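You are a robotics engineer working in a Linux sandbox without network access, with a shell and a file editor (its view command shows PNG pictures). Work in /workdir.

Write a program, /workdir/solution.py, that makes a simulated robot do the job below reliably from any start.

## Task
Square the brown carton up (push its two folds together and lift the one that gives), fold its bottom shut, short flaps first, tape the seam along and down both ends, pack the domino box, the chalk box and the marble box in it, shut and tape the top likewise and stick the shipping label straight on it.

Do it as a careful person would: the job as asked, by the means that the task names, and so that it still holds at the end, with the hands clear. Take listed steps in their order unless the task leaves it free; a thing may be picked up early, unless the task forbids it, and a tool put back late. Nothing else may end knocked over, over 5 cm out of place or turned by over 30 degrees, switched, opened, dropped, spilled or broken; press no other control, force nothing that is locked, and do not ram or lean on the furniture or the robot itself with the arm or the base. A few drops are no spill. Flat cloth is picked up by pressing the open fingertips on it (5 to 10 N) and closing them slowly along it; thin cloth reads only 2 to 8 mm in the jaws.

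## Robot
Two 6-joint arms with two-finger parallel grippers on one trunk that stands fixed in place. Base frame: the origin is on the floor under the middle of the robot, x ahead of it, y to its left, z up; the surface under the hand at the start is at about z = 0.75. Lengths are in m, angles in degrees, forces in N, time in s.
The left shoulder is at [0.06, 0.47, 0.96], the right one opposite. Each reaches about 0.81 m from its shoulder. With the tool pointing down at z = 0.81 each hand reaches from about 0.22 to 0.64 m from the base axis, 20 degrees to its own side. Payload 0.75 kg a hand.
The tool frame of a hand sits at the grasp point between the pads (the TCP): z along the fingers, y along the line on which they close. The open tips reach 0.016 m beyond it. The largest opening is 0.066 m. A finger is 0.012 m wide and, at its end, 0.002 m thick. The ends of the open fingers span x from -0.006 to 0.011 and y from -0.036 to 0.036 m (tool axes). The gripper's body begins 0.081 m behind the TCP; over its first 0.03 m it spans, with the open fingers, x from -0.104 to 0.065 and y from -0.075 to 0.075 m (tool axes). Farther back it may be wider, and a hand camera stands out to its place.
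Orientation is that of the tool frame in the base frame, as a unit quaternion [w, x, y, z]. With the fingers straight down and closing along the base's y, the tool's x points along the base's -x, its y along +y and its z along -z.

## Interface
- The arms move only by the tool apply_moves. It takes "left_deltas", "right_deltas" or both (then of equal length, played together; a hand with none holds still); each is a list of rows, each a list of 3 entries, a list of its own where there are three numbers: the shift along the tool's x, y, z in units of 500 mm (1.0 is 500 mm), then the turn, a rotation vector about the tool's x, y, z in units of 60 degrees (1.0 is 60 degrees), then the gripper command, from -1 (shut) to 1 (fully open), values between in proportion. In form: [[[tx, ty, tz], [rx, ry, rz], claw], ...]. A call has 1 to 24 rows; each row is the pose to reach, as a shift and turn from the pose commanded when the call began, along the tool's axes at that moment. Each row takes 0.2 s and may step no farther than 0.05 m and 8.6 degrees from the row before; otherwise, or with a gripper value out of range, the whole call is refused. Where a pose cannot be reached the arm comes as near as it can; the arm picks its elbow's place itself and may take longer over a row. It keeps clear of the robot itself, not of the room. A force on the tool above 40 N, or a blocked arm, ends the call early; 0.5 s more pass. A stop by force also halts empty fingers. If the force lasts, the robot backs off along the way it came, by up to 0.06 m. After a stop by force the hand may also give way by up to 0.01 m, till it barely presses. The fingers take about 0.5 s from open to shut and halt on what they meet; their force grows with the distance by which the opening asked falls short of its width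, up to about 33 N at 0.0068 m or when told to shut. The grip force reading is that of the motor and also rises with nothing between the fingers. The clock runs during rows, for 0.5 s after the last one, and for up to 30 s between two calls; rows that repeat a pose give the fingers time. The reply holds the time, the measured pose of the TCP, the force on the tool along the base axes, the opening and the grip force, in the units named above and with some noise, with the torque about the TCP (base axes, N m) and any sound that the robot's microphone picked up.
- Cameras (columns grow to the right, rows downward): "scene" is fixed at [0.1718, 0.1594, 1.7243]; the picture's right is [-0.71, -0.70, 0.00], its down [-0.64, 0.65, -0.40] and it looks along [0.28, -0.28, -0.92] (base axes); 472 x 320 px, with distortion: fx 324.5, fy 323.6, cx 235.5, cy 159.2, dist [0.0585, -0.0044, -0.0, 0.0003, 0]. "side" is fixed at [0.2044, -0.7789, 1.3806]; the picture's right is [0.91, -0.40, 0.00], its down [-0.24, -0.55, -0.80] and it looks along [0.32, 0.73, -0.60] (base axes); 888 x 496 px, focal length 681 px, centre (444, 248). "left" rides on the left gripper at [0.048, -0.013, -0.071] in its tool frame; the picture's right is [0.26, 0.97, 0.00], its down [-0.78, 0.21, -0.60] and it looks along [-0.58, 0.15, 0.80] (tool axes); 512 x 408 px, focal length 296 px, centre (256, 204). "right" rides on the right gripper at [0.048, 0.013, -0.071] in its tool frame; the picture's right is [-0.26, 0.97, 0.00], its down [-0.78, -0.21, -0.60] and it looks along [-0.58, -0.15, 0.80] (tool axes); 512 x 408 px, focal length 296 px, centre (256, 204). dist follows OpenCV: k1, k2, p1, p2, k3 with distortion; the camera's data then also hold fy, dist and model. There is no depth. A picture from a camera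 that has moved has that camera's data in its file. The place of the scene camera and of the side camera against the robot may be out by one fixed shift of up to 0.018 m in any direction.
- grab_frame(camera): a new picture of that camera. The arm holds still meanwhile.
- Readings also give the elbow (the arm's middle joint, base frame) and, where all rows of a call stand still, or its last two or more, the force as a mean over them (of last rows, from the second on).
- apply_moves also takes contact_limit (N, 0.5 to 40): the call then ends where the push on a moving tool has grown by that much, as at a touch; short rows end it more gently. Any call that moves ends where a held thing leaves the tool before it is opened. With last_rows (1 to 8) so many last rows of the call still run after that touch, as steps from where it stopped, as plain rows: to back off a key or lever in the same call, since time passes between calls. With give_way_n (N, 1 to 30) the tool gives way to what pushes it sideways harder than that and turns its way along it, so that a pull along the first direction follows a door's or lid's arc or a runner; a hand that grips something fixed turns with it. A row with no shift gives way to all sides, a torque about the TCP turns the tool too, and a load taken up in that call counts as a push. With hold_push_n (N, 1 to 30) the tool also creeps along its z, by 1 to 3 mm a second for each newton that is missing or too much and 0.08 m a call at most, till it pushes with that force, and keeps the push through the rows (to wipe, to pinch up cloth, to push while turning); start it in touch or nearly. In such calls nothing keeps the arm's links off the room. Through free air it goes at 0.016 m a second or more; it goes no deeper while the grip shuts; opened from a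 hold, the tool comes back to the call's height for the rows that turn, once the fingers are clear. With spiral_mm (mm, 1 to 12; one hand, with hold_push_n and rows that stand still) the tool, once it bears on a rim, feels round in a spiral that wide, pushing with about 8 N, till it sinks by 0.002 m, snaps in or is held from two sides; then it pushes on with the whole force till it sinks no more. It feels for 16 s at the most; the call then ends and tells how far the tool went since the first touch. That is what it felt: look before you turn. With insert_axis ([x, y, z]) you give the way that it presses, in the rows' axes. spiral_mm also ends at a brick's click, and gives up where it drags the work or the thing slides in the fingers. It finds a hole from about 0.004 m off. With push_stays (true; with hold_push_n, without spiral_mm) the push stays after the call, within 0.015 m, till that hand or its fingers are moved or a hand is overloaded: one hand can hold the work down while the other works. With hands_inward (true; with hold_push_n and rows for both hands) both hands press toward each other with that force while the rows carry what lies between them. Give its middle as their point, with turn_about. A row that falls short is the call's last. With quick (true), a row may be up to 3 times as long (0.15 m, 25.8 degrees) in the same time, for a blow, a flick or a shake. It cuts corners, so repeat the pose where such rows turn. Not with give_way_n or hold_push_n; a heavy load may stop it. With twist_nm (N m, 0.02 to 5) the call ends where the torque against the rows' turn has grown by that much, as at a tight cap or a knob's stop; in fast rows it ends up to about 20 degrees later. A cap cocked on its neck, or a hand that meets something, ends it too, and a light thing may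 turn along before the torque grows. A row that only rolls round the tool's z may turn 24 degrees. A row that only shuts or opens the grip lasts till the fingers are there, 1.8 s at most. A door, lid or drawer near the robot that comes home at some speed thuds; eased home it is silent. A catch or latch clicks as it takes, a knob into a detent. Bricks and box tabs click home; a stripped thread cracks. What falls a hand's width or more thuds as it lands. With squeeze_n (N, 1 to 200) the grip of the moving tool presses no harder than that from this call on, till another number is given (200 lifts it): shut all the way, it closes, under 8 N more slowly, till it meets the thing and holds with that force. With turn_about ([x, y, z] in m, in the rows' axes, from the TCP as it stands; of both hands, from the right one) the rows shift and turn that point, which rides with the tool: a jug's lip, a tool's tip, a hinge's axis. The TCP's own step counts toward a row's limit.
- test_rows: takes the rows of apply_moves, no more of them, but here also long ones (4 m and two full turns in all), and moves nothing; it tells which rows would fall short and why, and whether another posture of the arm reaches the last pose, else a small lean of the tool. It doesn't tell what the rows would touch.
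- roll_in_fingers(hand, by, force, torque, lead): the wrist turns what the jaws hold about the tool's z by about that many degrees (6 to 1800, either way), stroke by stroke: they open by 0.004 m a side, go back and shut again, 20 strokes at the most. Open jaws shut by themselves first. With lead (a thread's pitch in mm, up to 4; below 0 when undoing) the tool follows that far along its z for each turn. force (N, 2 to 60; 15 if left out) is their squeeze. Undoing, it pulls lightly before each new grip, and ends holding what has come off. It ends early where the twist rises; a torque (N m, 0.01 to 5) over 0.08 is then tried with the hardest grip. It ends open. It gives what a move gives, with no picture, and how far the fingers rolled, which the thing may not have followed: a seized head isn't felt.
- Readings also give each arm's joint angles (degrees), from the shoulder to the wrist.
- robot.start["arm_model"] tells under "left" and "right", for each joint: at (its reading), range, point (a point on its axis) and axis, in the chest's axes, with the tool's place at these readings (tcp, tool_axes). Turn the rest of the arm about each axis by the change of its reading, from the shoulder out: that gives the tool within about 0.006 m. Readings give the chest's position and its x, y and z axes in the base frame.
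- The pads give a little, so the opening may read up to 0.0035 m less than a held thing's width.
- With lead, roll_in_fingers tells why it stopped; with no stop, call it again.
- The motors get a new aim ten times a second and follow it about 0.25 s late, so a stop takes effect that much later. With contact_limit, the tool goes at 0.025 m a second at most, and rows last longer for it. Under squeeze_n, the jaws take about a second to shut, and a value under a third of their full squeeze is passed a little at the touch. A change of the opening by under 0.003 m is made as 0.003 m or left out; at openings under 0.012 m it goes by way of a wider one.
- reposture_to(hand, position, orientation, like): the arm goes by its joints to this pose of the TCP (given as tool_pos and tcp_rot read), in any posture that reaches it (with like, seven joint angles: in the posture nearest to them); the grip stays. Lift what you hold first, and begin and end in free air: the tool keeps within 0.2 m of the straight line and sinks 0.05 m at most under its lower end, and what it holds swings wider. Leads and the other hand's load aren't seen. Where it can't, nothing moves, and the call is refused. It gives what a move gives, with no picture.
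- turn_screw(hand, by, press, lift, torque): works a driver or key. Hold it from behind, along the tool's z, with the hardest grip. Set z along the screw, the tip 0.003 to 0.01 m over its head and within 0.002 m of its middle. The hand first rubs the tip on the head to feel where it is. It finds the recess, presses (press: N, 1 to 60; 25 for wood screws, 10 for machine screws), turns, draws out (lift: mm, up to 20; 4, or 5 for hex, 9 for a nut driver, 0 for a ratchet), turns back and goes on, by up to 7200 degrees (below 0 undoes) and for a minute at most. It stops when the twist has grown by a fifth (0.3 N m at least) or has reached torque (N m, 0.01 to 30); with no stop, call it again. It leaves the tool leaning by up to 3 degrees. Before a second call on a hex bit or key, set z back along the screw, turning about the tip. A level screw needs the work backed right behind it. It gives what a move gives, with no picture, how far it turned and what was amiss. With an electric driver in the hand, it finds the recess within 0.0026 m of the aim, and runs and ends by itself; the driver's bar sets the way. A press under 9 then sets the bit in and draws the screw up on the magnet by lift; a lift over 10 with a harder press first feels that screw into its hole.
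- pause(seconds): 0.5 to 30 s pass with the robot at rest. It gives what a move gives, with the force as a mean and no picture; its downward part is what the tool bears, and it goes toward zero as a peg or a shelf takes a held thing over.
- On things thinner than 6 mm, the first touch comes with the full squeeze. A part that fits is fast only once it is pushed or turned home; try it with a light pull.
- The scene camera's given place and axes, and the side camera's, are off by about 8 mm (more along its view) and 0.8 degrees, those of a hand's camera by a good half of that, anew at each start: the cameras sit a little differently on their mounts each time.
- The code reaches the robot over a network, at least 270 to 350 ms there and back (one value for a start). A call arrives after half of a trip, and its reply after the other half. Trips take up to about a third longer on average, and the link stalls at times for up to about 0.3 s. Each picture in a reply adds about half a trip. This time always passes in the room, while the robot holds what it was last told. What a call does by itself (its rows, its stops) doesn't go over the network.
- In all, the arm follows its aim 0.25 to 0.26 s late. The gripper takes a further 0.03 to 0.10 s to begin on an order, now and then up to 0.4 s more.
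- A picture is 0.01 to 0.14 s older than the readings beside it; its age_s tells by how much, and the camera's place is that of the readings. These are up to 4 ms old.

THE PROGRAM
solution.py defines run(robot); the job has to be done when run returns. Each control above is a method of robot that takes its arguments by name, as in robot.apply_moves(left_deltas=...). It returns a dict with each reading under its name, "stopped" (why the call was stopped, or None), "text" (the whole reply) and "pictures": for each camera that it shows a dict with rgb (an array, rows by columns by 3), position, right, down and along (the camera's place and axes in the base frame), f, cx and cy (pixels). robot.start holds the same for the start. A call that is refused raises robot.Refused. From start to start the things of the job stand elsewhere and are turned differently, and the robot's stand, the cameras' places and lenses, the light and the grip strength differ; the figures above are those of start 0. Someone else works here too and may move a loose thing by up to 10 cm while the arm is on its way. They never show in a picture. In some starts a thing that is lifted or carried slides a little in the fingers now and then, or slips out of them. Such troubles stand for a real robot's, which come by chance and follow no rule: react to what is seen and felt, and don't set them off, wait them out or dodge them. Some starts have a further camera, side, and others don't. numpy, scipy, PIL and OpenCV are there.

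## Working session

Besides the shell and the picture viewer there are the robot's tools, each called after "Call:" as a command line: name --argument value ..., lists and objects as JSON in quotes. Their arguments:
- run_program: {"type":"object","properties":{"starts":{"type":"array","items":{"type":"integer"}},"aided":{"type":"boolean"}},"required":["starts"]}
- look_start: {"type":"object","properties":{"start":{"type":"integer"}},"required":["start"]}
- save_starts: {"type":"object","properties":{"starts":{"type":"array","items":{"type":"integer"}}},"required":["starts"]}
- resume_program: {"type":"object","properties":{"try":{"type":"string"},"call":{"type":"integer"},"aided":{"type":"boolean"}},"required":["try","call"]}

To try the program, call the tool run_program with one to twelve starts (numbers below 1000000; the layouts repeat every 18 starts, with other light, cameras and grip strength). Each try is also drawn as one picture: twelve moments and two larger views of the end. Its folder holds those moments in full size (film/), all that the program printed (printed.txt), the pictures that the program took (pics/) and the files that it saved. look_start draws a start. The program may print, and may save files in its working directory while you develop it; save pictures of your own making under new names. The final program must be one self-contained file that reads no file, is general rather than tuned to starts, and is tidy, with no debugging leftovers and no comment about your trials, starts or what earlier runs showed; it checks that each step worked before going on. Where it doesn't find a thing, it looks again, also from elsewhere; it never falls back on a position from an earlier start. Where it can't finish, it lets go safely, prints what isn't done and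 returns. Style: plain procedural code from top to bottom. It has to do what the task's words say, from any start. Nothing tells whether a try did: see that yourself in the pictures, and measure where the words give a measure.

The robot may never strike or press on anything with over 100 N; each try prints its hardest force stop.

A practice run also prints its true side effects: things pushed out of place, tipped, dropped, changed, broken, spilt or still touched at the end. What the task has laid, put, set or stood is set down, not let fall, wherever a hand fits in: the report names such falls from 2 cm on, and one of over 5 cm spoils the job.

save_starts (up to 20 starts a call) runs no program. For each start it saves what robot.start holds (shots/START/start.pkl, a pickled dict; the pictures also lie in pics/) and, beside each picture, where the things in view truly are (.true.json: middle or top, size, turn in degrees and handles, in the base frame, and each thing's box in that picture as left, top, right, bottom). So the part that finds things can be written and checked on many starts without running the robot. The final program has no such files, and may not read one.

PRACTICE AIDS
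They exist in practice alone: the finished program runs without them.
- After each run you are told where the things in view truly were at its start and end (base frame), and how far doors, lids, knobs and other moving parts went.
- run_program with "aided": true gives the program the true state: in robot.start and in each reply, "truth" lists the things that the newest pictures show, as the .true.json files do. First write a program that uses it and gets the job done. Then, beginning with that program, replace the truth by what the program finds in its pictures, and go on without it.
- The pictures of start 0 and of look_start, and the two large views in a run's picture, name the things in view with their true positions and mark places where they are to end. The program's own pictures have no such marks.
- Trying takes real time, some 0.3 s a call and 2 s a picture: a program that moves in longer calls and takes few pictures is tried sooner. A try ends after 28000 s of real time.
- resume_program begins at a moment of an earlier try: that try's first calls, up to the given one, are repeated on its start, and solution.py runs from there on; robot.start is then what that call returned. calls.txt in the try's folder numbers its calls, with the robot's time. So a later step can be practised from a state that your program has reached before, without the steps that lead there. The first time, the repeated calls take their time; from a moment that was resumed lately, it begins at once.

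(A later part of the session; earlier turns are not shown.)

Call:
run_program --starts '[0,1,4,5]' --aided true

```text
start 0: the program ran to its end; ended at 253 s after 114 calls; force stops 0; side effects: none; picture: runs/061_start0/film.png
truly, at the start (base frame, m): brown carton middle [0.44, -0.107, 0.752], turned -120.0 degrees; domino box middle [0.322, 0.154, 0.773], turned -97.0 degrees; brown carton inside top [0.402, -0.085, 0.828], turned -120.0 degrees; chalk box middle [0.41, 0.123, 0.77], turned -90.0 degrees; marble box middle [0.423, 0.232, 0.778], turned -86.0 degrees; shipping label middle [0.537, 0.139, 0.831], turned -94.0 degrees; black packing board middle [0.439, 0.181, 0.753], turned -94.0 degrees; brown carton front bottom flap middle [0.363, -0.063, 0.752], turned to 0.0 degrees (shut 90.0, open 0.0); label feeder middle [0.563, 0.137, 0.793], turned -94.0 degrees; brown carton left bottom flap middle [0.384, -0.035, 0.758], turned to 0.0 degrees (shut 90.0, open 0.0); brown carton back bottom flap middle [0.289, -0.193, 0.761], turned to 0.0 degrees (shut 90.0, open 0.0); brown carton left wall middle [0.458, -0.077, 0.758], turned to 2.0 degrees (shut 90.0, open 0.0); brown carton back wall middle [0.366, -0.237, 0.761], turned to 178.0 degrees (shut 90.0, open 0.0); brown carton right bottom flap middle [0.275, -0.226, 0.754], turned to -0.0 degrees (shut 90.0, open 0.0); brown carton right wall middle [0.348, -0.268, 0.754], turned to 2.0 degrees (shut 90.0, open 0.0); brown carton left top flap middle [0.531, -0.119, 0.758], turned to 0.0 degrees (shut 90.0, open 0.0)
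truly, at the end (base frame, m): domino box middle [0.322, 0.154, 0.773], turned -97.0 degrees; brown carton inside top [0.369, -0.189, 0.828], turned -91.0 degrees; chalk box middle [0.41, 0.123, 0.77], turned -90.0 degrees; marble box middle [0.423, 0.232, 0.778], turned -86.0 degrees; shipping label middle [0.537, 0.139, 0.831], turned -94.0 degrees; brown carton back wall middle [0.414, -0.185, 0.905], turned to 88.2 degrees (shut 90.0, open 0.0); brown carton back bottom flap middle [0.325, -0.184, 0.905], turned to 0.0 degrees (shut 90.0, open 0.0); brown carton back top flap middle [0.503, -0.187, 0.905], turned to 0.0 degrees (shut 90.0, open 0.0); brown carton right wall middle [0.412, -0.299, 0.829], turned to 91.8 degrees (shut 90.0, open 0.0); brown carton left wall middle [0.416, -0.076, 0.829], turned to 91.8 degrees (shut 90.0, open 0.0); brown carton left bottom flap middle [0.331, -0.074, 0.829], turned to 0.0 degrees (shut 90.0, open 0.0); brown carton right top flap middle [0.497, -0.301, 0.829], turned to -0.1 degrees (shut 90.0, open 0.0); brown carton right bottom flap middle [0.327, -0.298, 0.829], turned to -0.0 degrees (shut 90.0, open 0.0); brown carton left top flap middle [0.501, -0.077, 0.829], turned to 0.0 degrees (shut 90.0, open 0.0); red tape gun middle [0.413, -0.526, 0.785], turned 10.0 degrees; brown carton front bottom flap middle [0.325, -0.188, 0.752], turned to 0.1 degrees (shut 90.0, open 0.0)
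truly, parts that move: brown carton front bottom flap turns from 90 (shut) to 0 (open) degrees: 0 at the start, 0 to 0.1 on the way, 0.1 at the end; brown carton left bottom flap turns from 90 (shut) to 0 (open) degrees: 0 at the start, 0 to 0 on the way, 0 at the end; brown carton back bottom flap turns from 90 (shut) to 0 (open) degrees: 0 at the start, 0 to 0 on the way, 0 at the end; brown carton left wall turns from 90 (shut) to 0 (open) degrees: 2 at the start, 2 to 135 on the way, 91.8 at the end; brown carton back wall turns from 90 (shut) to 0 (open) degrees: 178 at the start, 45 to 178 on the way, 88.2 at the end; brown carton right bottom flap turns from 90 (shut) to 0 (open) degrees: -0 at the start, -0 to -0 on the way, -0 at the end; brown carton right wall turns from 90 (shut) to 0 (open) degrees: 2 at the start, 2 to 135 on the way, 91.8 at the end; brown carton left top flap turns from 90 (shut) to 0 (open) degrees: 0 at the start, 0 to 0 on the way, 0 at the end
MARK survey call 38 t 54 cpu 22
plan (array([ 0.385 , -0.1952,  0.7505]), (0, 4, 24, -60)) cpu 10.3
plan (array([ 0.385 , -0.1996,  0.7505]), (0, 4, 24, 0)) cpu 9.3
plan (array([ 0.415 , -0.2009,  0.7505]), (0, 12, 24, 0)) cpu 7.9
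[ 0.4109 -0.196   0.8258 88.2639  0.     90.     91.7026] C[ 414 -187  829] y89.0 up[ 0  0 90] th92 
MARK square call 114 t 253 cpu 58

start 1: the program crashed; ended at 326 s after 156 calls; force stops 0; side effects: none; picture: runs/061_start1/film.png
truly, at the start (base frame, m): domino box middle [0.273, 0.247, 0.773], turned -98.0 degrees; brown carton inside top [0.317, -0.008, 0.828], turned -90.0 degrees; chalk box middle [0.361, 0.214, 0.77], turned -91.0 degrees; marble box middle [0.375, 0.323, 0.778], turned -87.0 degrees; shipping label middle [0.487, 0.228, 0.831], turned -95.0 degrees; brown carton left wall middle [0.362, 0.027, 0.758], turned to 2.0 degrees (shut 90.0, open 0.0); brown carton front bottom flap middle [0.273, -0.009, 0.752], turned to 0.0 degrees (shut 90.0, open 0.0); brown carton left bottom flap middle [0.277, 0.027, 0.758], turned to 0.0 degrees (shut 90.0, open 0.0); brown carton back wall middle [0.363, -0.158, 0.761], turned to 178.0 degrees (shut 90.0, open 0.0); brown carton front top flap middle [0.451, -0.008, 0.752], turned to 0.0 degrees (shut 90.0, open 0.0); brown carton left top flap middle [0.447, 0.028, 0.758], turned to 0.0 degrees (shut 90.0, open 0.0); brown carton back bottom flap middle [0.274, -0.158, 0.761], turned to 0.0 degrees (shut 90.0, open 0.0); brown carton back top flap middle [0.452, -0.157, 0.761], turned to 0.0 degrees (shut 90.0, open 0.0); black packing board middle [0.391, 0.272, 0.753], turned -95.0 degrees; brown carton right wall middle [0.363, -0.193, 0.754], turned to 2.0 degrees (shut 90.0, open 0.0); brown carton right bottom flap middle [0.278, -0.194, 0.754], turned to -0.0 degrees (shut 90.0, open 0.0)
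truly, at the end (base frame, m): brown carton middle [0.36, -0.017, 0.752], turned -88.0 degrees; domino box middle [0.273, 0.247, 0.773], turned -98.0 degrees; brown carton inside top [0.315, -0.018, 0.828], turned -88.0 degrees; chalk box middle [0.361, 0.214, 0.77], turned -91.0 degrees; marble box middle [0.375, 0.323, 0.778], turned -87.0 degrees; shipping label middle [0.487, 0.228, 0.831], turned -95.0 degrees; brown carton right wall middle [0.365, -0.202, 0.754], turned to 2.0 degrees (shut 90.0, open 0.0); brown carton back wall middle [0.364, -0.167, 0.761], turned to 178.0 degrees (shut 90.0, open 0.0); brown carton right bottom flap middle [0.28, -0.204, 0.754], turned to -0.0 degrees (shut 90.0, open 0.0); brown carton back bottom flap middle [0.275, -0.169, 0.761], turned to 0.0 degrees (shut 90.0, open 0.0); brown carton left wall middle [0.359, 0.018, 0.758], turned to 2.0 degrees (shut 90.0, open 0.0); red tape gun middle [0.358, -0.391, 0.785], turned 9.0 degrees; brown carton right top flap middle [0.45, -0.2, 0.754], turned to -0.0 degrees (shut 90.0, open 0.0); brown carton back top flap middle [0.452, -0.165, 0.761], turned to 0.0 degrees (shut 90.0, open 0.0); brown carton left bottom flap middle [0.274, 0.016, 0.758], turned to 0.0 degrees (shut 90.0, open 0.0); brown carton left top flap middle [0.444, 0.02, 0.758], turned to 0.0 degrees (shut 90.0, open 0.0)
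truly, parts that move: brown carton left wall turns from 90 (shut) to 0 (open) degrees: 2 at the start, 2 to 2 on the way, 2 at the end; brown carton front bottom flap turns from 90 (shut) to 0 (open) degrees: 0 at the start, 0 to 0 on the way, 0 at the end; brown carton left bottom flap turns from 90 (shut) to 0 (open) degrees: 0 at the start, 0 to 0 on the way, 0 at the end; brown carton back wall turns from 90 (shut) to 0 (open) degrees: 178 at the start, 178 to 178 on the way, 178 at the end; brown carton front top flap turns from 90 (shut) to 0 (open) degrees: 0 at the start, 0 to 0 on the way, 0 at the end; brown carton left top flap turns from 90 (shut) to 0 (open) degrees: 0 at the start, 0 to 0 on the way, 0 at the end; brown carton back bottom flap turns from 90 (shut) to 0 (open) degrees: 0 at the start, 0 to 0 on the way, 0 at the end; brown carton back top flap turns from 90 (shut) to 0 (open) degrees: 0 at the start, 0 to 0 on the way, 0 at the end
MARK survey call 38 t 52 cpu 19
plan (array([ 0.415 , -0.1231,  0.7496]), (0.025, 12, 0, 0)) cpu 14.1
plan (array([ 0.415 , -0.1273,  0.7496]), (0, 12, 0, 0)) cpu 13.1
plan (array([ 0.415 , -0.1246,  0.7496]), (0, 12, 0, 0)) cpu 11.0
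plan (array([ 0.415 , -0.1253,  0.7496]), (0, 12, 0, 0)) cpu 9.0
plan (array([ 0.415 , -0.1262,  0.7496]), (0, 12, 0, 0)) cpu 11.4
Traceback (most recent call last):
  File "solution.py", line 1282, in run
    stages(); print(S['things']['carton'][:7],ctext()); mark('square')
    ~~~~~~^^
  File "solution.py", line 1279, in stages
    square_up()
    ~~~~~~~~~^^
  File "solution.py", line 1225, in square_up
    raise Failed('the carton does not come square')
<run_path>.Failed: the carton does not come square

start 4: the program crashed; ended at 316 s after 167 calls; force stops 0; side effects: none; picture: runs/061_start4/film.png
truly, at the start (base frame, m): brown carton middle [0.46, -0.139, 0.752], turned -122.0 degrees; domino box middle [0.402, 0.13, 0.773], turned -86.0 degrees; brown carton inside top [0.422, -0.116, 0.828], turned -122.0 degrees; chalk box middle [0.494, 0.117, 0.77], turned -79.0 degrees; marble box middle [0.486, 0.226, 0.778], turned -75.0 degrees; shipping label middle [0.615, 0.157, 0.831], turned -83.0 degrees; black packing board middle [0.512, 0.179, 0.753], turned -83.0 degrees; brown carton back bottom flap middle [0.305, -0.22, 0.761], turned to 0.0 degrees (shut 90.0, open 0.0); brown carton front bottom flap middle [0.384, -0.092, 0.752], turned to 0.0 degrees (shut 90.0, open 0.0); brown carton left bottom flap middle [0.406, -0.064, 0.758], turned to 0.0 degrees (shut 90.0, open 0.0); brown carton back wall middle [0.381, -0.266, 0.761], turned to 178.0 degrees (shut 90.0, open 0.0); label feeder middle [0.641, 0.16, 0.793], turned -83.0 degrees; brown carton left wall middle [0.478, -0.109, 0.758], turned to 2.0 degrees (shut 90.0, open 0.0); brown carton back top flap middle [0.456, -0.313, 0.761], turned to 0.0 degrees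 (shut 90.0, open 0.0); brown carton front top flap middle [0.535, -0.186, 0.752], turned to 0.0 degrees (shut 90.0, open 0.0); brown carton left top flap middle [0.55, -0.154, 0.758], turned to 0.0 degrees (shut 90.0, open 0.0)
truly, at the end (base frame, m): brown carton middle [0.074, -0.397, 0.011], turned -116.0 degrees; domino box middle [0.402, 0.13, 0.773], turned -86.0 degrees; chalk box middle [0.494, 0.117, 0.77], turned -79.0 degrees; marble box middle [0.486, 0.226, 0.778], turned -75.0 degrees; shipping label middle [0.615, 0.157, 0.831], turned -83.0 degrees; red tape gun middle [0.465, -0.557, 0.785], turned 11.0 degrees; green side board middle [0.466, -0.571, 0.753], turned -89.0 degrees
truly, parts that move: brown carton back bottom flap turns from 90 (shut) to 0 (open) degrees: 0 at the start, 0 to 2 on the way, 1.2 at the end; brown carton front bottom flap turns from 90 (shut) to 0 (open) degrees: 0 at the start, 0 to 0.4 on the way, 0.4 at the end; brown carton left bottom flap turns from 90 (shut) to 0 (open) degrees: 0 at the start, 0 to 0 on the way, 0 at the end; brown carton back wall turns from 90 (shut) to 0 (open) degrees: 178 at the start, 173 to 178 on the way, 178 at the end; brown carton left wall turns from 90 (shut) to 0 (open) degrees: 2 at the start, 2 to 7 on the way, 2 at the end; brown carton back top flap turns from 90 (shut) to 0 (open) degrees: 0 at the start, -1.8 to 0 on the way, -1.2 at the end; brown carton front top flap turns from 90 (shut) to 0 (open) degrees: 0 at the start, 0 to 0 on the way, 0 at the end; brown carton left top flap turns from 90 (shut) to 0 (open) degrees: 0 at the start, 0 to 0 on the way, 0 at the end
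MARK survey call 38 t 51 cpu 22
plan (array([ 0.415 , -0.2041,  0.7539]), (0, 4, 36, 0)) cpu 11.0
plan (array([ 0.415 , -0.2091,  0.7539]), (0, 12, 36, 0)) cpu 8.6
plan (array([ 0.415 , -0.1932,  0.7539]), (0, 12, 24, 0)) cpu 1.5
plan (array([ 0.415 , -0.199 ,  0.7539]), (0, 12, 24, 0)) cpu 0.6
plan (array([ 0.415 , -0.2051,  0.7539]), (0, 12, 12, 0)) cpu 0.3
   >> 152 ['heard: thud']
Traceback (most recent call last):
  File "solution.py", line 1282, in run
    stages(); print(S['things']['carton'][:7],ctext()); mark('square')
    ~~~~~~^^
  File "solution.py", line 1279, in stages
    square_up()
    ~~~~~~~~~^^
  File "solution.py", line 1222, in square_up
    see_carton(shear=True, guesses=[lying(foot_of(x), x[YAW], angle) for angle in (2, 20, 40, 60, 76, 104)])
    ~~~~~~~~~~^^^^^^^^^^^^^^^^^^^^^^^^^^^^^^^^^^^^^^^^^^^^^^^^^^^^^^^^^^^^^^^^^^^^^^^^^^^^^^^^^^^^^^^^^^^^^^
  File "solution.py", line 1086, in see_carton
    raise Failed('the carton was not seen where it should be')
<run_path>.Failed: the carton was not seen where it should be

start 5: the program ran to its end; ended at 150 s after 69 calls; force stops 0; side effects: none; picture: runs/061_start5/film.png
truly, at the start (base frame, m): brown carton middle [0.494, -0.171, 0.752], turned -60.0 degrees; domino box middle [0.432, 0.07, 0.773], turned -87.0 degrees; brown carton inside top [0.455, -0.193, 0.828], turned -60.0 degrees; chalk box middle [0.524, 0.055, 0.77], turned -80.0 degrees; marble box middle [0.517, 0.164, 0.778], turned -76.0 degrees; shipping label middle [0.645, 0.093, 0.831], turned -84.0 degrees; brown carton front bottom flap middle [0.417, -0.215, 0.752], turned to 0.0 degrees (shut 90.0, open 0.0); brown carton left bottom flap middle [0.403, -0.183, 0.758], turned to 0.0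 degrees (shut 90.0, open 0.0); brown carton back bottom flap middle [0.492, -0.345, 0.761], turned to 0.0 degrees (shut 90.0, open 0.0); brown carton left wall middle [0.477, -0.14, 0.758], turned to 2.0 degrees (shut 90.0, open 0.0); brown carton right bottom flap middle [0.513, -0.374, 0.754], turned to -0.0 degrees (shut 90.0, open 0.0); brown carton back wall middle [0.569, -0.301, 0.761], turned to 178.0 degrees (shut 90.0, open 0.0); brown carton left top flap middle [0.55, -0.098, 0.758], turned to 0.0 degrees (shut 90.0, open 0.0); brown carton front top flap middle [0.571, -0.127, 0.752], turned to 0.0 degrees (shut 90.0, open 0.0); black packing board middle [0.542, 0.117, 0.753], turned -84.0 degrees; brown carton back top flap middle [0.646, -0.256, 0.761], turned to 0.0 degrees (shut 90.0, open 0.0)
truly, at the end (base frame, m): brown carton middle [0.431, -0.25, 0.752], turned -88.0 degrees; domino box middle [0.432, 0.07, 0.773], turned -87.0 degrees; brown carton inside top [0.386, -0.252, 0.828], turned -88.0 degrees; chalk box middle [0.524, 0.055, 0.77], turned -80.0 degrees; marble box middle [0.517, 0.164, 0.778], turned -76.0 degrees; shipping label middle [0.645, 0.093, 0.831], turned -84.0 degrees; brown carton back bottom flap middle [0.342, -0.249, 0.905], turned to 0.0 degrees (shut 90.0, open 0.0); brown carton back wall middle [0.431, -0.246, 0.905], turned to 88.3 degrees (shut 90.0, open 0.0); brown carton left bottom flap middle [0.342, -0.139, 0.829], turned to 0.0 degrees (shut 90.0, open 0.0); brown carton right wall middle [0.435, -0.36, 0.829], turned to 91.7 degrees (shut 90.0, open 0.0); brown carton back top flap middle [0.519, -0.242, 0.905], turned to 0.0 degrees (shut 90.0, open 0.0); brown carton left wall middle [0.427,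 -0.136, 0.829], turned to 91.7 degrees (shut 90.0, open 0.0); brown carton right bottom flap middle [0.35, -0.363, 0.829], turned to -0.0 degrees (shut 90.0, open 0.0); brown carton right top flap middle [0.519, -0.357, 0.829], turned to -0.0 degrees (shut 90.0, open 0.0); brown carton left top flap middle [0.512, -0.133, 0.829], turned to 0.0 degrees (shut 90.0, open 0.0); brown carton front bottom flap middle [0.342, -0.253, 0.752], turned to 1.1 degrees (shut 90.0, open 0.0)
truly, parts that move: brown carton front bottom flap turns from 90 (shut) to 0 (open) degrees: 0 at the start, 0 to 1.2 on the way, 1.1 at the end; brown carton left bottom flap turns from 90 (shut) to 0 (open) degrees: 0 at the start, 0 to 0 on the way, 0 at the end; brown carton back bottom flap turns from 90 (shut) to 0 (open) degrees: 0 at the start, 0 to 0 on the way, 0 at the end; brown carton left wall turns from 90 (shut) to 0 (open) degrees: 2 at the start, 2 to 135 on the way, 91.7 at the end; brown carton right bottom flap turns from 90 (shut) to 0 (open) degrees: -0 at the start, -0 to -0 on the way, -0 at the end; brown carton back wall turns from 90 (shut) to 0 (open) degrees: 178 at the start, 45 to 178 on the way, 88.3 at the end; brown carton left top flap turns from 90 (shut) to 0 (open) degrees: 0 at the start, 0 to 0 on the way, 0 at the end; brown carton front top flap turns from 90 (shut) to 0 (open) degrees: 0 at the start, 0 to 0.1 on the way, 0.1 at the end
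MARK survey call 41 t 78 cpu 25
plan (array([ 0.4216, -0.2483,  0.7505]), (0.025, 22, 12, 0)) cpu 5.8
[ 0.4229 -0.2462  0.8294 92.1413  0.     90.     91.7269] C[ 431 -248  829] y-87.9 up[ 0  0 90] th92 
MARK square call 69 t 149 cpu 34
```

```bash
cd /workdir && for k in 0 1; do echo == $k; grep open_carton runs/061_start$k/trace.txt | grep -v "travel\|still_pic" | sed 's/stages>square_up>//; s/open_carton>//' | cut -c1-190 | head -34; done
```

```text
== 0
45 t=98 move L [492   0 774] e[-2  3 -6] F[-5  6  1] g0.0 R [ 295 -358  788] e[2 1 2] F[1 1 3] g29.9 | C[ 403 -172  756] y60.2 up[ 0  0 90] th2 
46 t=100 move_exactly>move L [493  -8 767] e[ 2 -1 -1] F[0 0 2] g0.0 R [ 300 -353  775] e[4 1 2] F[-3 -2  3] g29.9 | C[ 403 -172  756] y60.2 up[ 0  0 90] th2 
47 t=102 move_exactly>move L [491 -10 772] e[ 1 -3  3] F[ 8 -8 -3] g0.0 R [ 296 -354  774] e[2 1 1] F[2 0 2] g29.9 | C[ 403 -172  756] y60.2 up[ 0  0 90] th2 
48 t=103 move_exactly>move L [490  -7 767] e[-1 -2  1] F[ 5 -6 -3] g0.0 R [ 295 -354  774] e[1 0 1] F[1 0 2] g29.9 | C[ 403 -172  756] y60.2 up[ 0  0 90] th2 
49 t=104 move L [489 -11 767] e[1 2 0] F[-4 14  4] g0.0 R [ 300 -347  773] e[1 1 0] F[-8 -9  4] g29.9 | C[ 405 -169  756] y59.8 up[ 0  0 90] th2 
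50 t=106 move L [480 -22 767] e[-8 -8  1] F[-6  8  2] g0.0 R [ 304 -345  787] e[5 2 2] F[-1  0 -5] g29.9 | C[ 397 -182  756] y60.5 up[ 0  0 90] th2 
51 t=108 move L [464 -36 767] e[-24 -23   1] F[-2  4 -1] g0.0 R [ 313 -340  795] e[13  8  6] F[ 0 -1 -4] g29.9 | C[ 387 -200  756] y61.9 up[ 0  0 90] th2 
52 t=111 move L [464 -37 768] e[-24 -23   2] F[ 2 -1 -3] g0.0 R [ 318 -334  808] e[17 11  7] F[-1 -1 -5] g29.9 | C[ 387 -200  756] y61.9 up[ 0  0 90] th2 
53 t=113 sweep L [450 -46 777] e[-18 -21  10] F[ 4 -7 -3] g0.0 R [ 327 -350  846] e[6 7 3] F[ 0  1 -5] g29.9 | C[ 387 -200  756] y61.9 up[ 0  0 90] th2 
54 t=116 move L [477 -29 774] e[-11 -16   7] F[-8  6  7] g0.0 R [ 308 -344  777] e[8 4 5] F[ 0 -1  7] g30.3 | C[ 399 -183  756] y58.1 up[ 0  0 90] th2 
55 t=117 move L [495  -4 778] e[1 0 6] F[ 8 -8 -3] g0.0 R [ 295 -357  778] e[2 1 0] F[ 6  3 -4] g29.9 | C[ 398 -184  756] y58.1 up[ 0  0 90] th2 
56 t=119 move L [496  -4 844] e[ 2 -1  6] F[ 1 -1 -4] g0.0 R [ 294 -360  844] e[ 0 -2  0] F[ 0  1 -6] g29.9 | C[ 398 -184  756] y58.1 up[ 0  0 90] th2 
69 t=152 move L [501 -19 782] e[2 1 1] F[-1  2  1] g0.0 R [ 280 -364  789] e[4 0 3] F[1 0 3] g29.9 | C[ 398 -184  756] y58.1 up[ 0  0 90] th2 
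70 t=154 move_exactly>move L [496 -24 767] e[-1  1 -2] F[-7  9  2] g0.0 R [ 281 -360  778] e[2 0 2] F[-4 -3  3] g29.9 | C[ 398 -184  756] y58.1 up[ 0  0 90] th2 
71 t=155 move_exactly>move L [497 -25 768] e[ 0  0 -2] F[ 1 -2  0] g0.0 R [ 281 -360  777] e[3 1 2] F[0 0 2] g29.9 | C[ 398 -184  756] y58.1 up[ 0  0 90] th2 
72 t=157 move_exactly>move L [497 -27 777] e[ 1 -2  6] F[  9 -10  -4] g0.0 R [ 279 -360  776] e[2 0 2] F[1 0 2] g29.9 | C[ 398 -184  756] y58.1 up[ 0  0 90] th2 
73 t=158 move L [492 -32 766] e[ 0 -1  1] F[-4 12  4] g0.0 R [ 287 -353  776] e[4 1 2] F[-7 -6  6] g30.3 | C[ 398 -186  757] y57.5 up[ 0  0 90] th2 
74 t=160 move L [484 -41 767] e[ -8 -10   1] F[ 3 -2  2] g0.0 R [ 289 -350  788] e[6 4 2] F[ 2  1 -4] g29.9 | C[ 391 -195  756] y57.3 up[ 0  0 90] th2 
75 t=162 move L [470 -54 768] e[-23 -23   3] F[-1  5 -1] g0.0 R [ 296 -347  795] e[13  7  6] F[ 0  1 -4] g29.9 | C[ 362 -203  756] y64.1 up[ 0  0 90] th2 
76 t=165 move L [467 -58 774] e[-25 -28   8] F[ 4 -5 -4] g0.0 R [ 303 -341  810] e[18 10  8] F[-1  0 -5] g29.9 | C[ 361 -203  756] y64.5 up[ 0  0 90] th2 
77 t=167 sweep L [452 -64 776] e[-21 -24  11] F[  9 -12  -3] g0.0 R [ 315 -361  844] e[8 5 3] F[ 0  1 -5] g29.9 | C[ 361 -203  756] y64.5 up[ 0  0 90] th2 
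78 t=170 move L [483 -43 771] e[ -9 -12   6] F[ 0 -3  4] g0.0 R [ 292 -352  779] e[9 2 6] F[ 2 -1  3] g29.9 | C[ 378 -183  756] y61.3 up[ 0  0 90] th2 
79 t=171 move L [500 -21 777] e[1 0 4] F[  9 -11  -4] g0.0 R [ 278 -364  779] e[2 0 0] F[ 4  2 -4] g29.9 | C[ 378 -183  756] y61.2 up[ 0  0 90] th2 
80 t=172 move L [501 -22 844] e[ 2 -1  5] F[ 0  0 -3] g0.0 R [ 277 -367  844] e[ 0 -3 -1] F[ 0  0 -5] g29.9 | C[ 378 -183  756] y61.2 up[ 0  0 90] th2 
93 t=202 move L [467 -10 777] e[-1 -1 -3] F[ 1 -1  2] g0.0 R [ 270 -366  782] e[ 1  3 -1] F[ 1 -1  3] g29.9 | C[ 378 -183  756] y61.2 up[ 0  0 90] th2 
94 t=204 move_exactly>move L [467 -14 768] e[ 1 -1  0] F[-2  3  3] g0.0 R [ 274 -363  770] e[3 1 0] F[-5 -2  3] g29.9 | C[ 378 -183  756] y61.2 up[ 0  0 90] th2 
95 t=205 move_exactly>move L [465 -16 771] e[ 1 -4  3] F[ 6 -7 -4] g0.0 R [ 272 -364  769] e[2 1 0] F[4 1 0] g29.9 | C[ 378 -183  756] y61.2 up[ 0  0 90] th2 
96 t=207 move_exactly>move L [465 -14 770] e[ 0 -3  4] F[ 5 -7 -4] g0.0 R [ 270 -365  769] e[0 1 0] F[ 4  3 -5] g29.9 | C[ 378 -183  756] y61.2 up[ 0  0 90] th2 
97 t=208 move L [466 -19 765] e[4 0 0] F[-3 12  4] g0.0 R [ 277 -358  771] e[2 1 1] F[-8 -7  4] g29.9 | C[ 381 -180  756] y60.8 up[ 0  0 90] th2 
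98 t=210 move L [464 -19 766] e[2 0 1] F[ 8 -1 -4] g0.0 R [ 276 -358  780] e[ 1  0 -2] F[-4 -6 -5] g29.9 | C[ 381 -181  760] y60.7 up[-1  0 89] th2 
99 t=212 move L [465 -19 767] e[3 0 3] F[14  6 -5] g0.0 R [ 277 -357  785] e[2 1 0] F[ -9 -13  -5] g29.9 | C[ 382 -180  764] y60.5 up[ 0  0 90] th8 
100 t=214 move L [468 -17 768] e[5 2 4] F[12 15 -4] g0.0 R [ 282 -354  802] e[5 1 0] F[-10 -16  -2] g29.9 | C[ 385 -178  773] y60.6 up[ 1  0 89] th14 
101 t=217 sweep L [459 -30 766] e[6 1 1] F[ 0 20  3] g0.0 R [ 309 -365  846] e[4 2 2] F[-5 -8 -1] g29.9 | C[ 393 -188  794] y64.9 up[ 0  0 90] th32 
102 t=221 sweep L [411 -79 766] e[-4 -4  1] F[0 1 0] g0.0 R [ 412 -322  917] e[-3  3 -4] F[-4 -4  6] g30.3 | C[ 414 -194  832] y88.3 up[ 2  0 88] th93 
== 1
45 t=94 move L [339 116 782] e[ 2 -1  1] F[ 1 -1  3] g0.0 R [ 339 -294  787] e[2 1 2] F[2 0 3] g30.0 | C[362 -83 756] y-89.6 up[ 0  0 90] th2 
46 t=96 move_exactly>move L [337 111 769] e[ 0 -1  1] F[-3  5  2] g0.0 R [ 336 -290  772] e[ 0  0 -1] F[-4 -3  3] g30.0 | C[362 -83 756] y-89.6 up[ 0  0 90] th2 
47 t=98 move L [340 105 770] e[3 0 2] F[-3 12  4] g0.0 R [ 341 -284  773] e[ 4 -2  0] F[ -5 -12   2] g30.0 | C[362 -82 756] y-89.9 up[ 0  0 90] th2 
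48 t=99 move L [337 100 771] e[ 0 -5  3] F[-4  6  3] g0.0 R [ 338 -278  786] e[1 5 1] F[ 1  0 -5] g30.0 | C[363 -87 756] y-89.3 up[ 0  0 90] th2 
49 t=102 move L [335  90 774] e[ -3 -15   5] F[-3  4  1] g0.0 R [ 338 -273  793] e[1 9 4] F[ 0  0 -5] g30.0 | C[363 -89 756] y-89.0 up[ 0  0 90] th2 
50 t=104 move L [335  89 774] e[ -2 -16   5] F[-2  2 -2] g0.0 R [ 339 -265  806] e[ 3 14  4] F[ 0 -1 -5] g30.0 | C[363 -89 756] y-89.0 up[ 0  0 90] th2 
51 t=106 sweep L [347  68 780] e[  0 -17  12] F[-5  5  1] g0.0 R [ 346 -272  845] e[ 0 10  2] F[-2  2 -5] g30.0 | C[363 -89 756] y-89.0 up[ 0  0 90] th2 
52 t=108 move L [338  96 773] e[ 0 -8  5] F[ 4 -6 -3] g0.0 R [ 340 -277  777] e[4 6 4] F[3 0 4] g30.0 | C[363 -89 757] y-89.0 up[ 0  0 90] th2 
53 t=110 move L [338 116 773] e[ 1 -1  1] F[ 4 -4 -4] g0.0 R [ 338 -293  777] e[2 1 0] F[ 5  4 -5] g30.0 | C[363 -89 756] y-88.9 up[ 0  0 90] th2 
54 t=111 move L [337 118 839] e[0 1 1] F[-1  1 -3] g0.0 R [ 337 -296  841] e[ 1 -1 -2] F[ 0  0 -5] g30.0 | C[363 -89 756] y-88.9 up[ 0  0 90] th2 
67 t=146 move L [363 110 783] e[ 1 -1  3] F[ 0 -1  3] g0.0 R [ 366 -299  785] e[1 1 2] F[1 0 3] g30.0 | C[363 -89 756] y-88.9 up[ 0  0 90] th2 
68 t=148 move_exactly>move L [363 105 770] e[1 0 1] F[-4  5  3] g0.0 R [ 365 -294  773] e[0 1 1] F[-5  0  5] g30.0 | C[363 -89 756] y-88.9 up[ 0  0 90] th2 
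69 t=149 move_exactly>move L [362 106 768] e[1 0 0] F[ 2 -1  2] g0.0 R [ 365 -294  772] e[0 2 0] F[-4  1  4] g29.8 | C[363 -89 756] y-88.9 up[ 0  0 90] th2 
70 t=150 move_exactly>move L [361 106 767] e[ 0  1 -1] F[-1  2  1] g0.0 R [ 366 -295  772] e[1 3 0] F[-1  3  4] g29.8 | C[363 -89 756] y-88.9 up[ 0  0 90] th2 
71 t=152 move L [362  93 774] e[ 0 -6  5] F[-4  4  2] g0.0 R [ 366 -285  773] e[1 4 1] F[-3 -3  3] g30.0 | C[363 -82 756] y-89.5 up[ 0  0 90] th2 
72 t=153 move L [362  93 774] e[ 0 -6  4] F[0 0 4] g0.0 R [ 367 -285  786] e[2 4 2] F[ 4  1 -5] g30.0 | C[363 -82 756] y-89.5 up[ 0  0 90] th2 
73 t=156 move L [360  83 777] e[ -2 -16   7] F[-3  5  1] g0.0 R [ 365 -278  793] e[ 0 11  5] F[ 2  1 -4] g30.0 | C[363 -84 756] y-89.5 up[ 0  0 90] th2 
74 t=158 move L [360  82 777] e[ -2 -17   7] F[1 0 1] g0.0 R [ 366 -270  808] e[ 1 15  5] F[-2 -1 -5] g30.0 | C[363 -84 756] y-89.5 up[ 0  0 90] th2 
75 t=160 sweep L [370  61 781] e[ -1 -18  12] F[-5  6  1] g0.0 R [ 372 -277  844] e[-1 11  1] F[ 0  1 -5] g30.0 | C[363 -84 756] y-89.5 up[ 0  0 90] th2 
76 t=162 move L [362  90 775] e[ 0 -9  6] F[ 5 -6 -3] g0.0 R [ 367 -284  775] e[2 5 3] F[2 1 4] g30.0 | C[363 -84 756] y-89.5 up[ 0  0 90] th2 
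77 t=164 move L [363 109 774] e[ 1 -1  2] F[ 6 -6 -3] g0.0 R [ 365 -298  776] e[0 3 1] F[ 5  5 -5] g30.0 | C[363 -84 756] y-89.5 up[ 0  0 90] th2 
78 t=165 move L [363 110 838] e[ 1 -1  0] F[-2  0 -4] g0.0 R [ 365 -301  840] e[ 0  0 -1] F[ 0  0 -4] g30.0 | C[363 -84 756] y-89.5 up[ 0  0 90] th2 
91 t=197 move L [364 114 781] e[ 0 -1  0] F[ 0 -2  1] g0.0 R [ 366 -294  789] e[2 1 2] F[1 0 2] g30.0 | C[363 -84 756] y-89.5 up[ 0  0 90] th2 
92 t=199 move_exactly>move L [366 110 770] e[ 2 -1  1] F[-4  5  2] g0.0 R [ 364 -291  775] e[0 0 0] F[-3 -2  3] g30.0 | C[363 -84 756] y-89.5 up[ 0  0 90] th2 
93 t=200 move_exactly>move L [364 108 769] e[ 1 -3  1] F[ 1 -1  2] g0.0 R [ 366 -290  774] e[ 1  0 -1] F[-2 -1  2] g30.0 | C[363 -84 756] y-89.5 up[ 0  0 90] th2 
94 t=202 move_exactly>move L [362 111 766] e[-1 -1 -1] F[ 6 -7 -3] g0.0 R [ 364 -291  773] e[-1 -1 -1] F[-1 -1 -2] g30.0 | C[362 -84 756] y-89.5 up[ 0  0 90] th2 
95 t=203 move L [365  98 772] e[ 1 -5  3] F[-5  6  2] g0.0 R [ 365 -280  776] e[0 4 1] F[-3 -2  0] g30.0 | C[363 -83 756] y-89.5 up[ 0  0 90] th2 
96 t=205 move L [363  98 773] e[ 0 -5  3] F[-2  3  2] g0.0 R [ 366 -280  789] e[1 4 1] F[ 0  0 -6] g30.0 | C[363 -83 756] y-89.5 up[ 0  0 90] th2 
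97 t=207 move L [361  89 775] e[ -3 -15   6] F[-3  3  1] g0.0 R [ 365 -273  796] e[ 0 11  5] F[-1  0 -6] g30.0 | C[362 -86 756] y-89.3 up[ 0  0 90] th2 
98 t=209 move L [361  88 775] e[ -3 -15   6] F[-1  2  1] g0.0 R [ 366 -267  806] e[ 1 13  5] F[ 0  0 -5] g30.0 | C[362 -86 756] y-89.3 up[ 0  0 90] th2 
99 t=211 sweep L [372  67 781] e[ -1 -17  11] F[-5  6  0] g0.0 R [ 373 -272  846] e[ 0 10  2] F[ 0  1 -5] g30.0 | C[362 -86 756] y-89.3 up[ 0  0 90] th2 
100 t=214 move L [364  95 775] e[ 0 -9  6] F[ 4 -6 -3] g0.0 R [ 367 -278  779] e[2 5 3] F[1 1 4] g30.0 | C[362 -86 756] y-89.3 up[ 0  0 90] th2 
101 t=216 move L [365 115 775] e[ 1 -1  2] F[ 6 -5 -3] g0.0 R [ 366 -296  780] e[1 0 0] F[ 4  1 -5] g30.0 | C[362 -86 756] y-89.3 up[ 0  0 90] th2 
102 t=217 move L [366 114 838] e[ 2 -2 -1] F[-1  1 -4] g0.0 R [ 366 -296  846] e[1 0 0] F[ 0 -1 -6] g30.0 | C[362 -86 756] y-89.3 up[ 0  0 90] th2 
```

```bash
cd /workdir && for k in 5 4; do echo == $k; grep open_carton runs/061_start$k/trace.txt | grep -v "travel\|still_pic" | sed 's/stages>square_up>//; s/open_carton>//' | cut -c1-190 | (if [ $k = 5 ]; then head -16; else tail -32; fi); done
```

```text
== 5
48 t=100 move L [401 -66 782] e[-1  2  2] F[ 1 -3  2] g0.0 R [ 610 -426  786] e[1 1 0] F[-1 -1  3] g30.0 | C[ 532 -236  756] y-60.0 up[ 0  0 90] th2 
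49 t=102 move_exactly>move L [405 -71 770] e[0 1 2] F[-7 12  4] g0.0 R [ 606 -423  773] e[ 1  0 -1] F[ 0 -1  1] g30.0 | C[ 532 -236  756] y-60.0 up[ 0  0 90] th2 
50 t=103 move_exactly>move L [407 -74 770] e[2 0 3] F[-7 13  4] g0.0 R [ 605 -423  774] e[0 0 0] F[12  0 -3] g30.0 | C[ 532 -236  756] y-60.0 up[ 0  0 90] th2 
51 t=104 move_exactly>move L [407 -74 770] e[ 3 -1  4] F[ 6 -9  7] g0.0 R [ 604 -423  773] e[-1  1 -1] F[14 -1 -3] g30.0 | C[ 532 -236  756] y-60.0 up[ 0  0 90] th2 
52 t=106 move L [410 -79 770] e[ 1 -1  5] F[-10  20   5] g0.0 R [ 603 -418  776] e[ 1 -2  1] F[16 -6 -3] g30.0 | C[ 531 -238  757] y-61.3 up[ 0  0 90] th2 
53 t=108 move L [411 -81 769] e[ 2 -2  5] F[ 0  0 11] g0.0 R [ 602 -420  787] e[ 0 -3  0] F[ 8 -7 -4] g30.0 | C[ 531 -240  763] y-61.5 up[-2  0 88] th2 
54 t=110 move L [411 -81 769] e[ 3 -2  5] F[-11  18   7] g0.0 R [ 601 -419  796] e[-2 -2  5] F[ 12 -15  -2] g30.0 | C[ 531 -239  768] y-61.5 up[ 0  0 90] th11 
55 t=112 move L [411 -82 770] e[ 3 -3  5] F[-3  9  8] g0.0 R [ 598 -419  805] e[-2 -5  2] F[ 19 -15  -2] g30.0 | C[ 530 -239  772] y-61.6 up[ 0  0 90] th14 
56 t=114 sweep L [408 -90 770] e[ 3 -2  5] F[-13  28   2] g0.0 R [ 561 -423  851] e[1 0 7] F[ 15 -11   5] g30.0 | C[ 515 -245  796] y-65.0 up[ 0  0 90] th34 
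57 t=118 sweep L [ 394 -127  769] e[-3 -4  4] F[ 2 -2  0] g0.0 R [ 396 -368  920] e[-1  3 -1] F[-3 -2  9] g30.0 | C[ 428 -249  832] y-87.6 up[ 2  0 88] th94 
58 t=120 shift>move L [ 397 -112  786] e[ 0 -1  1] F[ 6 -9 -6] g0.0 | C[ 428 -248  829] y-87.6 up[ 0  0 90] th92 
59 t=122 shift>move L [393 -41 956] e[-4 -1  0] F[ 3 -4 -2] g0.0 | C[ 428 -248  829] y-87.6 up[ 0  0 90] th92 
60 t=125 overbend>sweep R [ 396 -260  879] e[-1  0  2] F[-7 -8 11] g29.7 | C[ 430 -193  806] y-87.8 up[ 0  0 90] th135 
61 t=134 overbend  | C[ 431 -191  806] y-87.8 up[ 0  0 90] th135 
62 t=138 overbend>sweep R [ 398 -425  925] e[ 1  1 -1] F[ 8  0 -1] g30.0 | C[ 431 -248  829] y-87.9 up[ 0  0 90] th92 
63 t=139 overbend>shift>move R [ 397 -426  974] e[ 1 -1 -2] F[ 1  0 -4] g30.0 | C[ 431 -248  829] y-87.9 up[ 0  0 90] th92 
== 4
97 t=191 move L [452 -56 772] e[-4 -4  2] F[-8 13  2] g0.0 R [ 301 -403  783] e[6 2 3] F[-4  0  2] g30.1 | C[ 362 -231  756] y66.5 up[ 0  0 90] th2 
98 t=193 move L [451 -57 773] e[-5 -5  2] F[-5  7  3] g0.0 R [ 298 -402  794] e[2 2 2] F[-1  0 -5] g30.1 | C[ 359 -231  756] y67.0 up[ 0  0 90] th2 
99 t=195 move L [439 -67 774] e[-16 -15   3] F[-1  9  4] g0.0 R [ 304 -400  801] e[8 5 4] F[ 0  1 -5] g30.1 | C[ 335 -239  756] y73.5 up[ 0  0 90] th2 
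100 t=197 move L [439 -67 774] e[-16 -15   3] F[4 2 6] g0.0 R [ 307 -394  808] e[10  7  5] F[ 0  0 -5] g30.1 | C[ 335 -239  756] y73.6 up[ 0  0 90] th2 
101 t=199 sweep L [438 -68 774] e[ -9 -12   3] F[ 8 -3 -2] g0.0 R [ 327 -394  849] e[5 7 3] F[-2  1 -4] g30.1 | C[ 335 -240  756] y73.6 up[ 0  0 90] th2 
102 t=202 move L [448 -61 777] e[-8 -9  7] F[-7 10  2] g0.0 R [ 301 -402  783] e[5 2 3] F[1 1 3] g30.1 | C[ 333 -240  756] y73.8 up[ 0  0 90] th2 
103 t=203 move L [461 -44 778] e[ 0 -3  3] F[  8 -10  -4] g0.0 R [ 293 -415  787] e[2 0 0] F[ 4  1 -4] g30.1 | C[ 333 -240  756] y73.8 up[ 0  0 90] th2 
104 t=204 move L [461 -42 844] e[ 0 -1  2] F[-1  0 -3] g0.0 R [ 291 -416  853] e[ 1 -1 -1] F[-1  0 -5] g30.1 | C[ 333 -240  756] y73.8 up[ 0  0 90] th2 
117 t=226 move L [396 -40 780] e[-1  2 -3] F[-4  5  3] g0.0 R [ 288 -438  796] e[2 0 2] F[2 1 3] g30.1 | C[ 333 -240  756] y73.8 up[ 0  0 90] th2 
118 t=228 move_exactly>move L [398 -46 772] e[2 2 0] F[-4 10  4] g0.0 R [ 288 -433  787] e[1 0 2] F[-1 -1  4] g30.1 | C[ 333 -240  756] y73.8 up[ 0  0 90] th2 
119 t=229 move_exactly>move L [396 -49 772] e[1 0 1] F[-1  2  2] g0.0 R [ 289 -433  785] e[2 0 1] F[ 1 -2  3] g30.1 | C[ 333 -240  756] y73.8 up[ 0  0 90] th2 
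120 t=231 move_exactly>move L [396 -49 772] e[ 1 -1  1] F[ 3 -4  7] g0.0 R [ 288 -433  785] e[2 1 0] F[3 1 1] g30.1 | C[ 333 -240  756] y73.8 up[ 0  0 90] th2 
121 t=232 move L [392 -57 772] e[-2 -3  2] F[-5 11  3] g0.0 R [ 292 -426  786] e[3 1 1] F[-3  0  1] g30.1 | C[ 326 -242  756] y75.6 up[ 0  0 90] th2 
122 t=234 move L [390 -59 772] e[-4 -5  1] F[ 4 -4  2] g0.0 R [ 291 -425  798] e[2 1 1] F[ 2  0 -3] g30.1 | C[ 323 -243  756] y76.7 up[ 0  0 90] th2 
123 t=236 move L [382 -66 773] e[-12 -12   2] F[ 0  5 -1] g0.0 R [ 291 -421  803] e[2 6 2] F[-1  0 -5] g30.1 | C[ 306 -251  756] y81.5 up[ 0  0 90] th2 
124 t=238 move L [381 -66 773] e[-13 -12   3] F[-2 10 -2] g0.0 R [ 294 -417  811] e[4 7 3] F[ 0  0 -4] g30.1 | C[ 306 -252  756] y81.8 up[ 0  0 90] th2 
125 t=240 sweep L [384 -77 782] e[-13 -18  11] F[-5 11  3] g0.0 R [ 318 -410  849] e[2 7 3] F[-2  0 -4] g30.1 | C[ 305 -253  756] y82.0 up[ 0  0 90] th2 
126 t=242 move L [389 -62 777] e[-5 -8  6] F[  6 -12  -4] g0.0 R [ 294 -425  788] e[4 2 3] F[2 0 3] g30.1 | C[ 305 -253  756] y82.0 up[ 0  0 90] th2 
127 t=244 move L [397 -44 777] e[ 0 -1  2] F[  5 -11  -4] g0.0 R [ 288 -438  787] e[2 0 0] F[ 6  1 -4] g30.1 | C[ 305 -253  756] y82.0 up[ 0  0 90] th2 
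128 t=245 move L [398 -43 844] e[ 1 -1  2] F[ 0  0 -3] g0.0 R [ 286 -439  853] e[ 0 -1  0] F[ 1  1 -5] g30.1 | C[ 305 -253  756] y82.0 up[ 0  0 90] th2 
141 t=270 move L [341 -51 785] e[-1 -1  0] F[ 0 -1  2] g0.0 R [ 289 -457  790] e[3 0 3] F[2 0 4] g30.1 | C[ 305 -253  756] y82.0 up[ 0  0 90] th2 
142 t=271 move_exactly>move L [343 -54 773] e[1 1 0] F[-5 10  4] g0.0 R [ 289 -453  776] e[ 2 -1  1] F[ 2 -1  2] g30.1 | C[ 305 -253  756] y82.0 up[ 0  0 90] th2 
143 t=273 move_exactly>move L [342 -56 773] e[1 0 0] F[-5 10  2] g0.0 R [ 289 -452  775] e[3 0 1] F[2 0 3] g30.1 | C[ 305 -253  756] y82.0 up[ 0  0 90] th2 
144 t=274 move_exactly>move L [342 -56 773] e[ 1 -1  0] F[ 1 -2  0] g0.0 R [ 288 -452  775] e[4 0 1] F[ 1 -1  6] g30.1 | C[ 305 -253  756] y82.0 up[ 0  0 90] th2 
145 t=276 move L [340 -64 774] e[-1 -2  2] F[-5 16  3] g0.0 R [ 291 -449  775] e[ 3 -3  1] F[-6 -8  7] g30.1 | C[ 301 -253  756] y82.6 up[ 0  0 90] th2 
146 t=277 move L [341 -63 774] e[ 0 -1  1] F[1 6 2] g0.0 R [ 288 -446  785] e[0 0 0] F[ 0 -6 -6] g30.1 | C[ 299 -251  761] y81.2 up[-2  0 88] th2 
147 t=280 move L [343 -63 774] e[ 2 -2  2] F[ 1 17  3] g0.0 R [ 288 -446  788] e[ 0  0 -1] F[ -3 -19  -7] g30.1 | C[ 301 -252  763] y81.2 up[ 0  0 90] th7 
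148 t=282 move L [327 -75 775] e[-13 -13   3] F[-1  8  0] g0.0 R [ 290 -435  806] e[1 7 1] F[-1  0 -6] g30.1 | C[ 292 -265  757] y83.6 up[ 0  1 89] th2 
149 t=284 sweep L [343 -84 784] e[ -9 -17  11] F[-6 10  1] g0.0 R [ 312 -425  846] e[0 7 0] F[-1 -1 -6] g30.1 | C[ 292 -266  757] y83.5 up[ 0  1 89] th2 
150 t=286 move L [337 -69 780] e[-3 -7  7] F[  6 -11  -3] g0.0 R [ 293 -443  778] e[5 3 5] F[ 1  2 16] g29.4 | C[ 291 -266  760] y83.7 up[ 2  4 86] th2 
151 t=288 move L [342 -51 778] e[ 0 -1  2] F[  6 -12  -3] g0.0 R [ 288 -458  780] e[2 0 1] F[ 5  1 -4] g30.1 | C[ 238 -272  754] y-80.0 up[ 0  9 81] th2 
152 t=289 move L [342 -51 844] e[ 0 -1  1] F[ 0  2 -4] g0.0 R [ 287 -458  843] e[ 1 -1 -2] F[-1  0 -5] g30.1 | 
```

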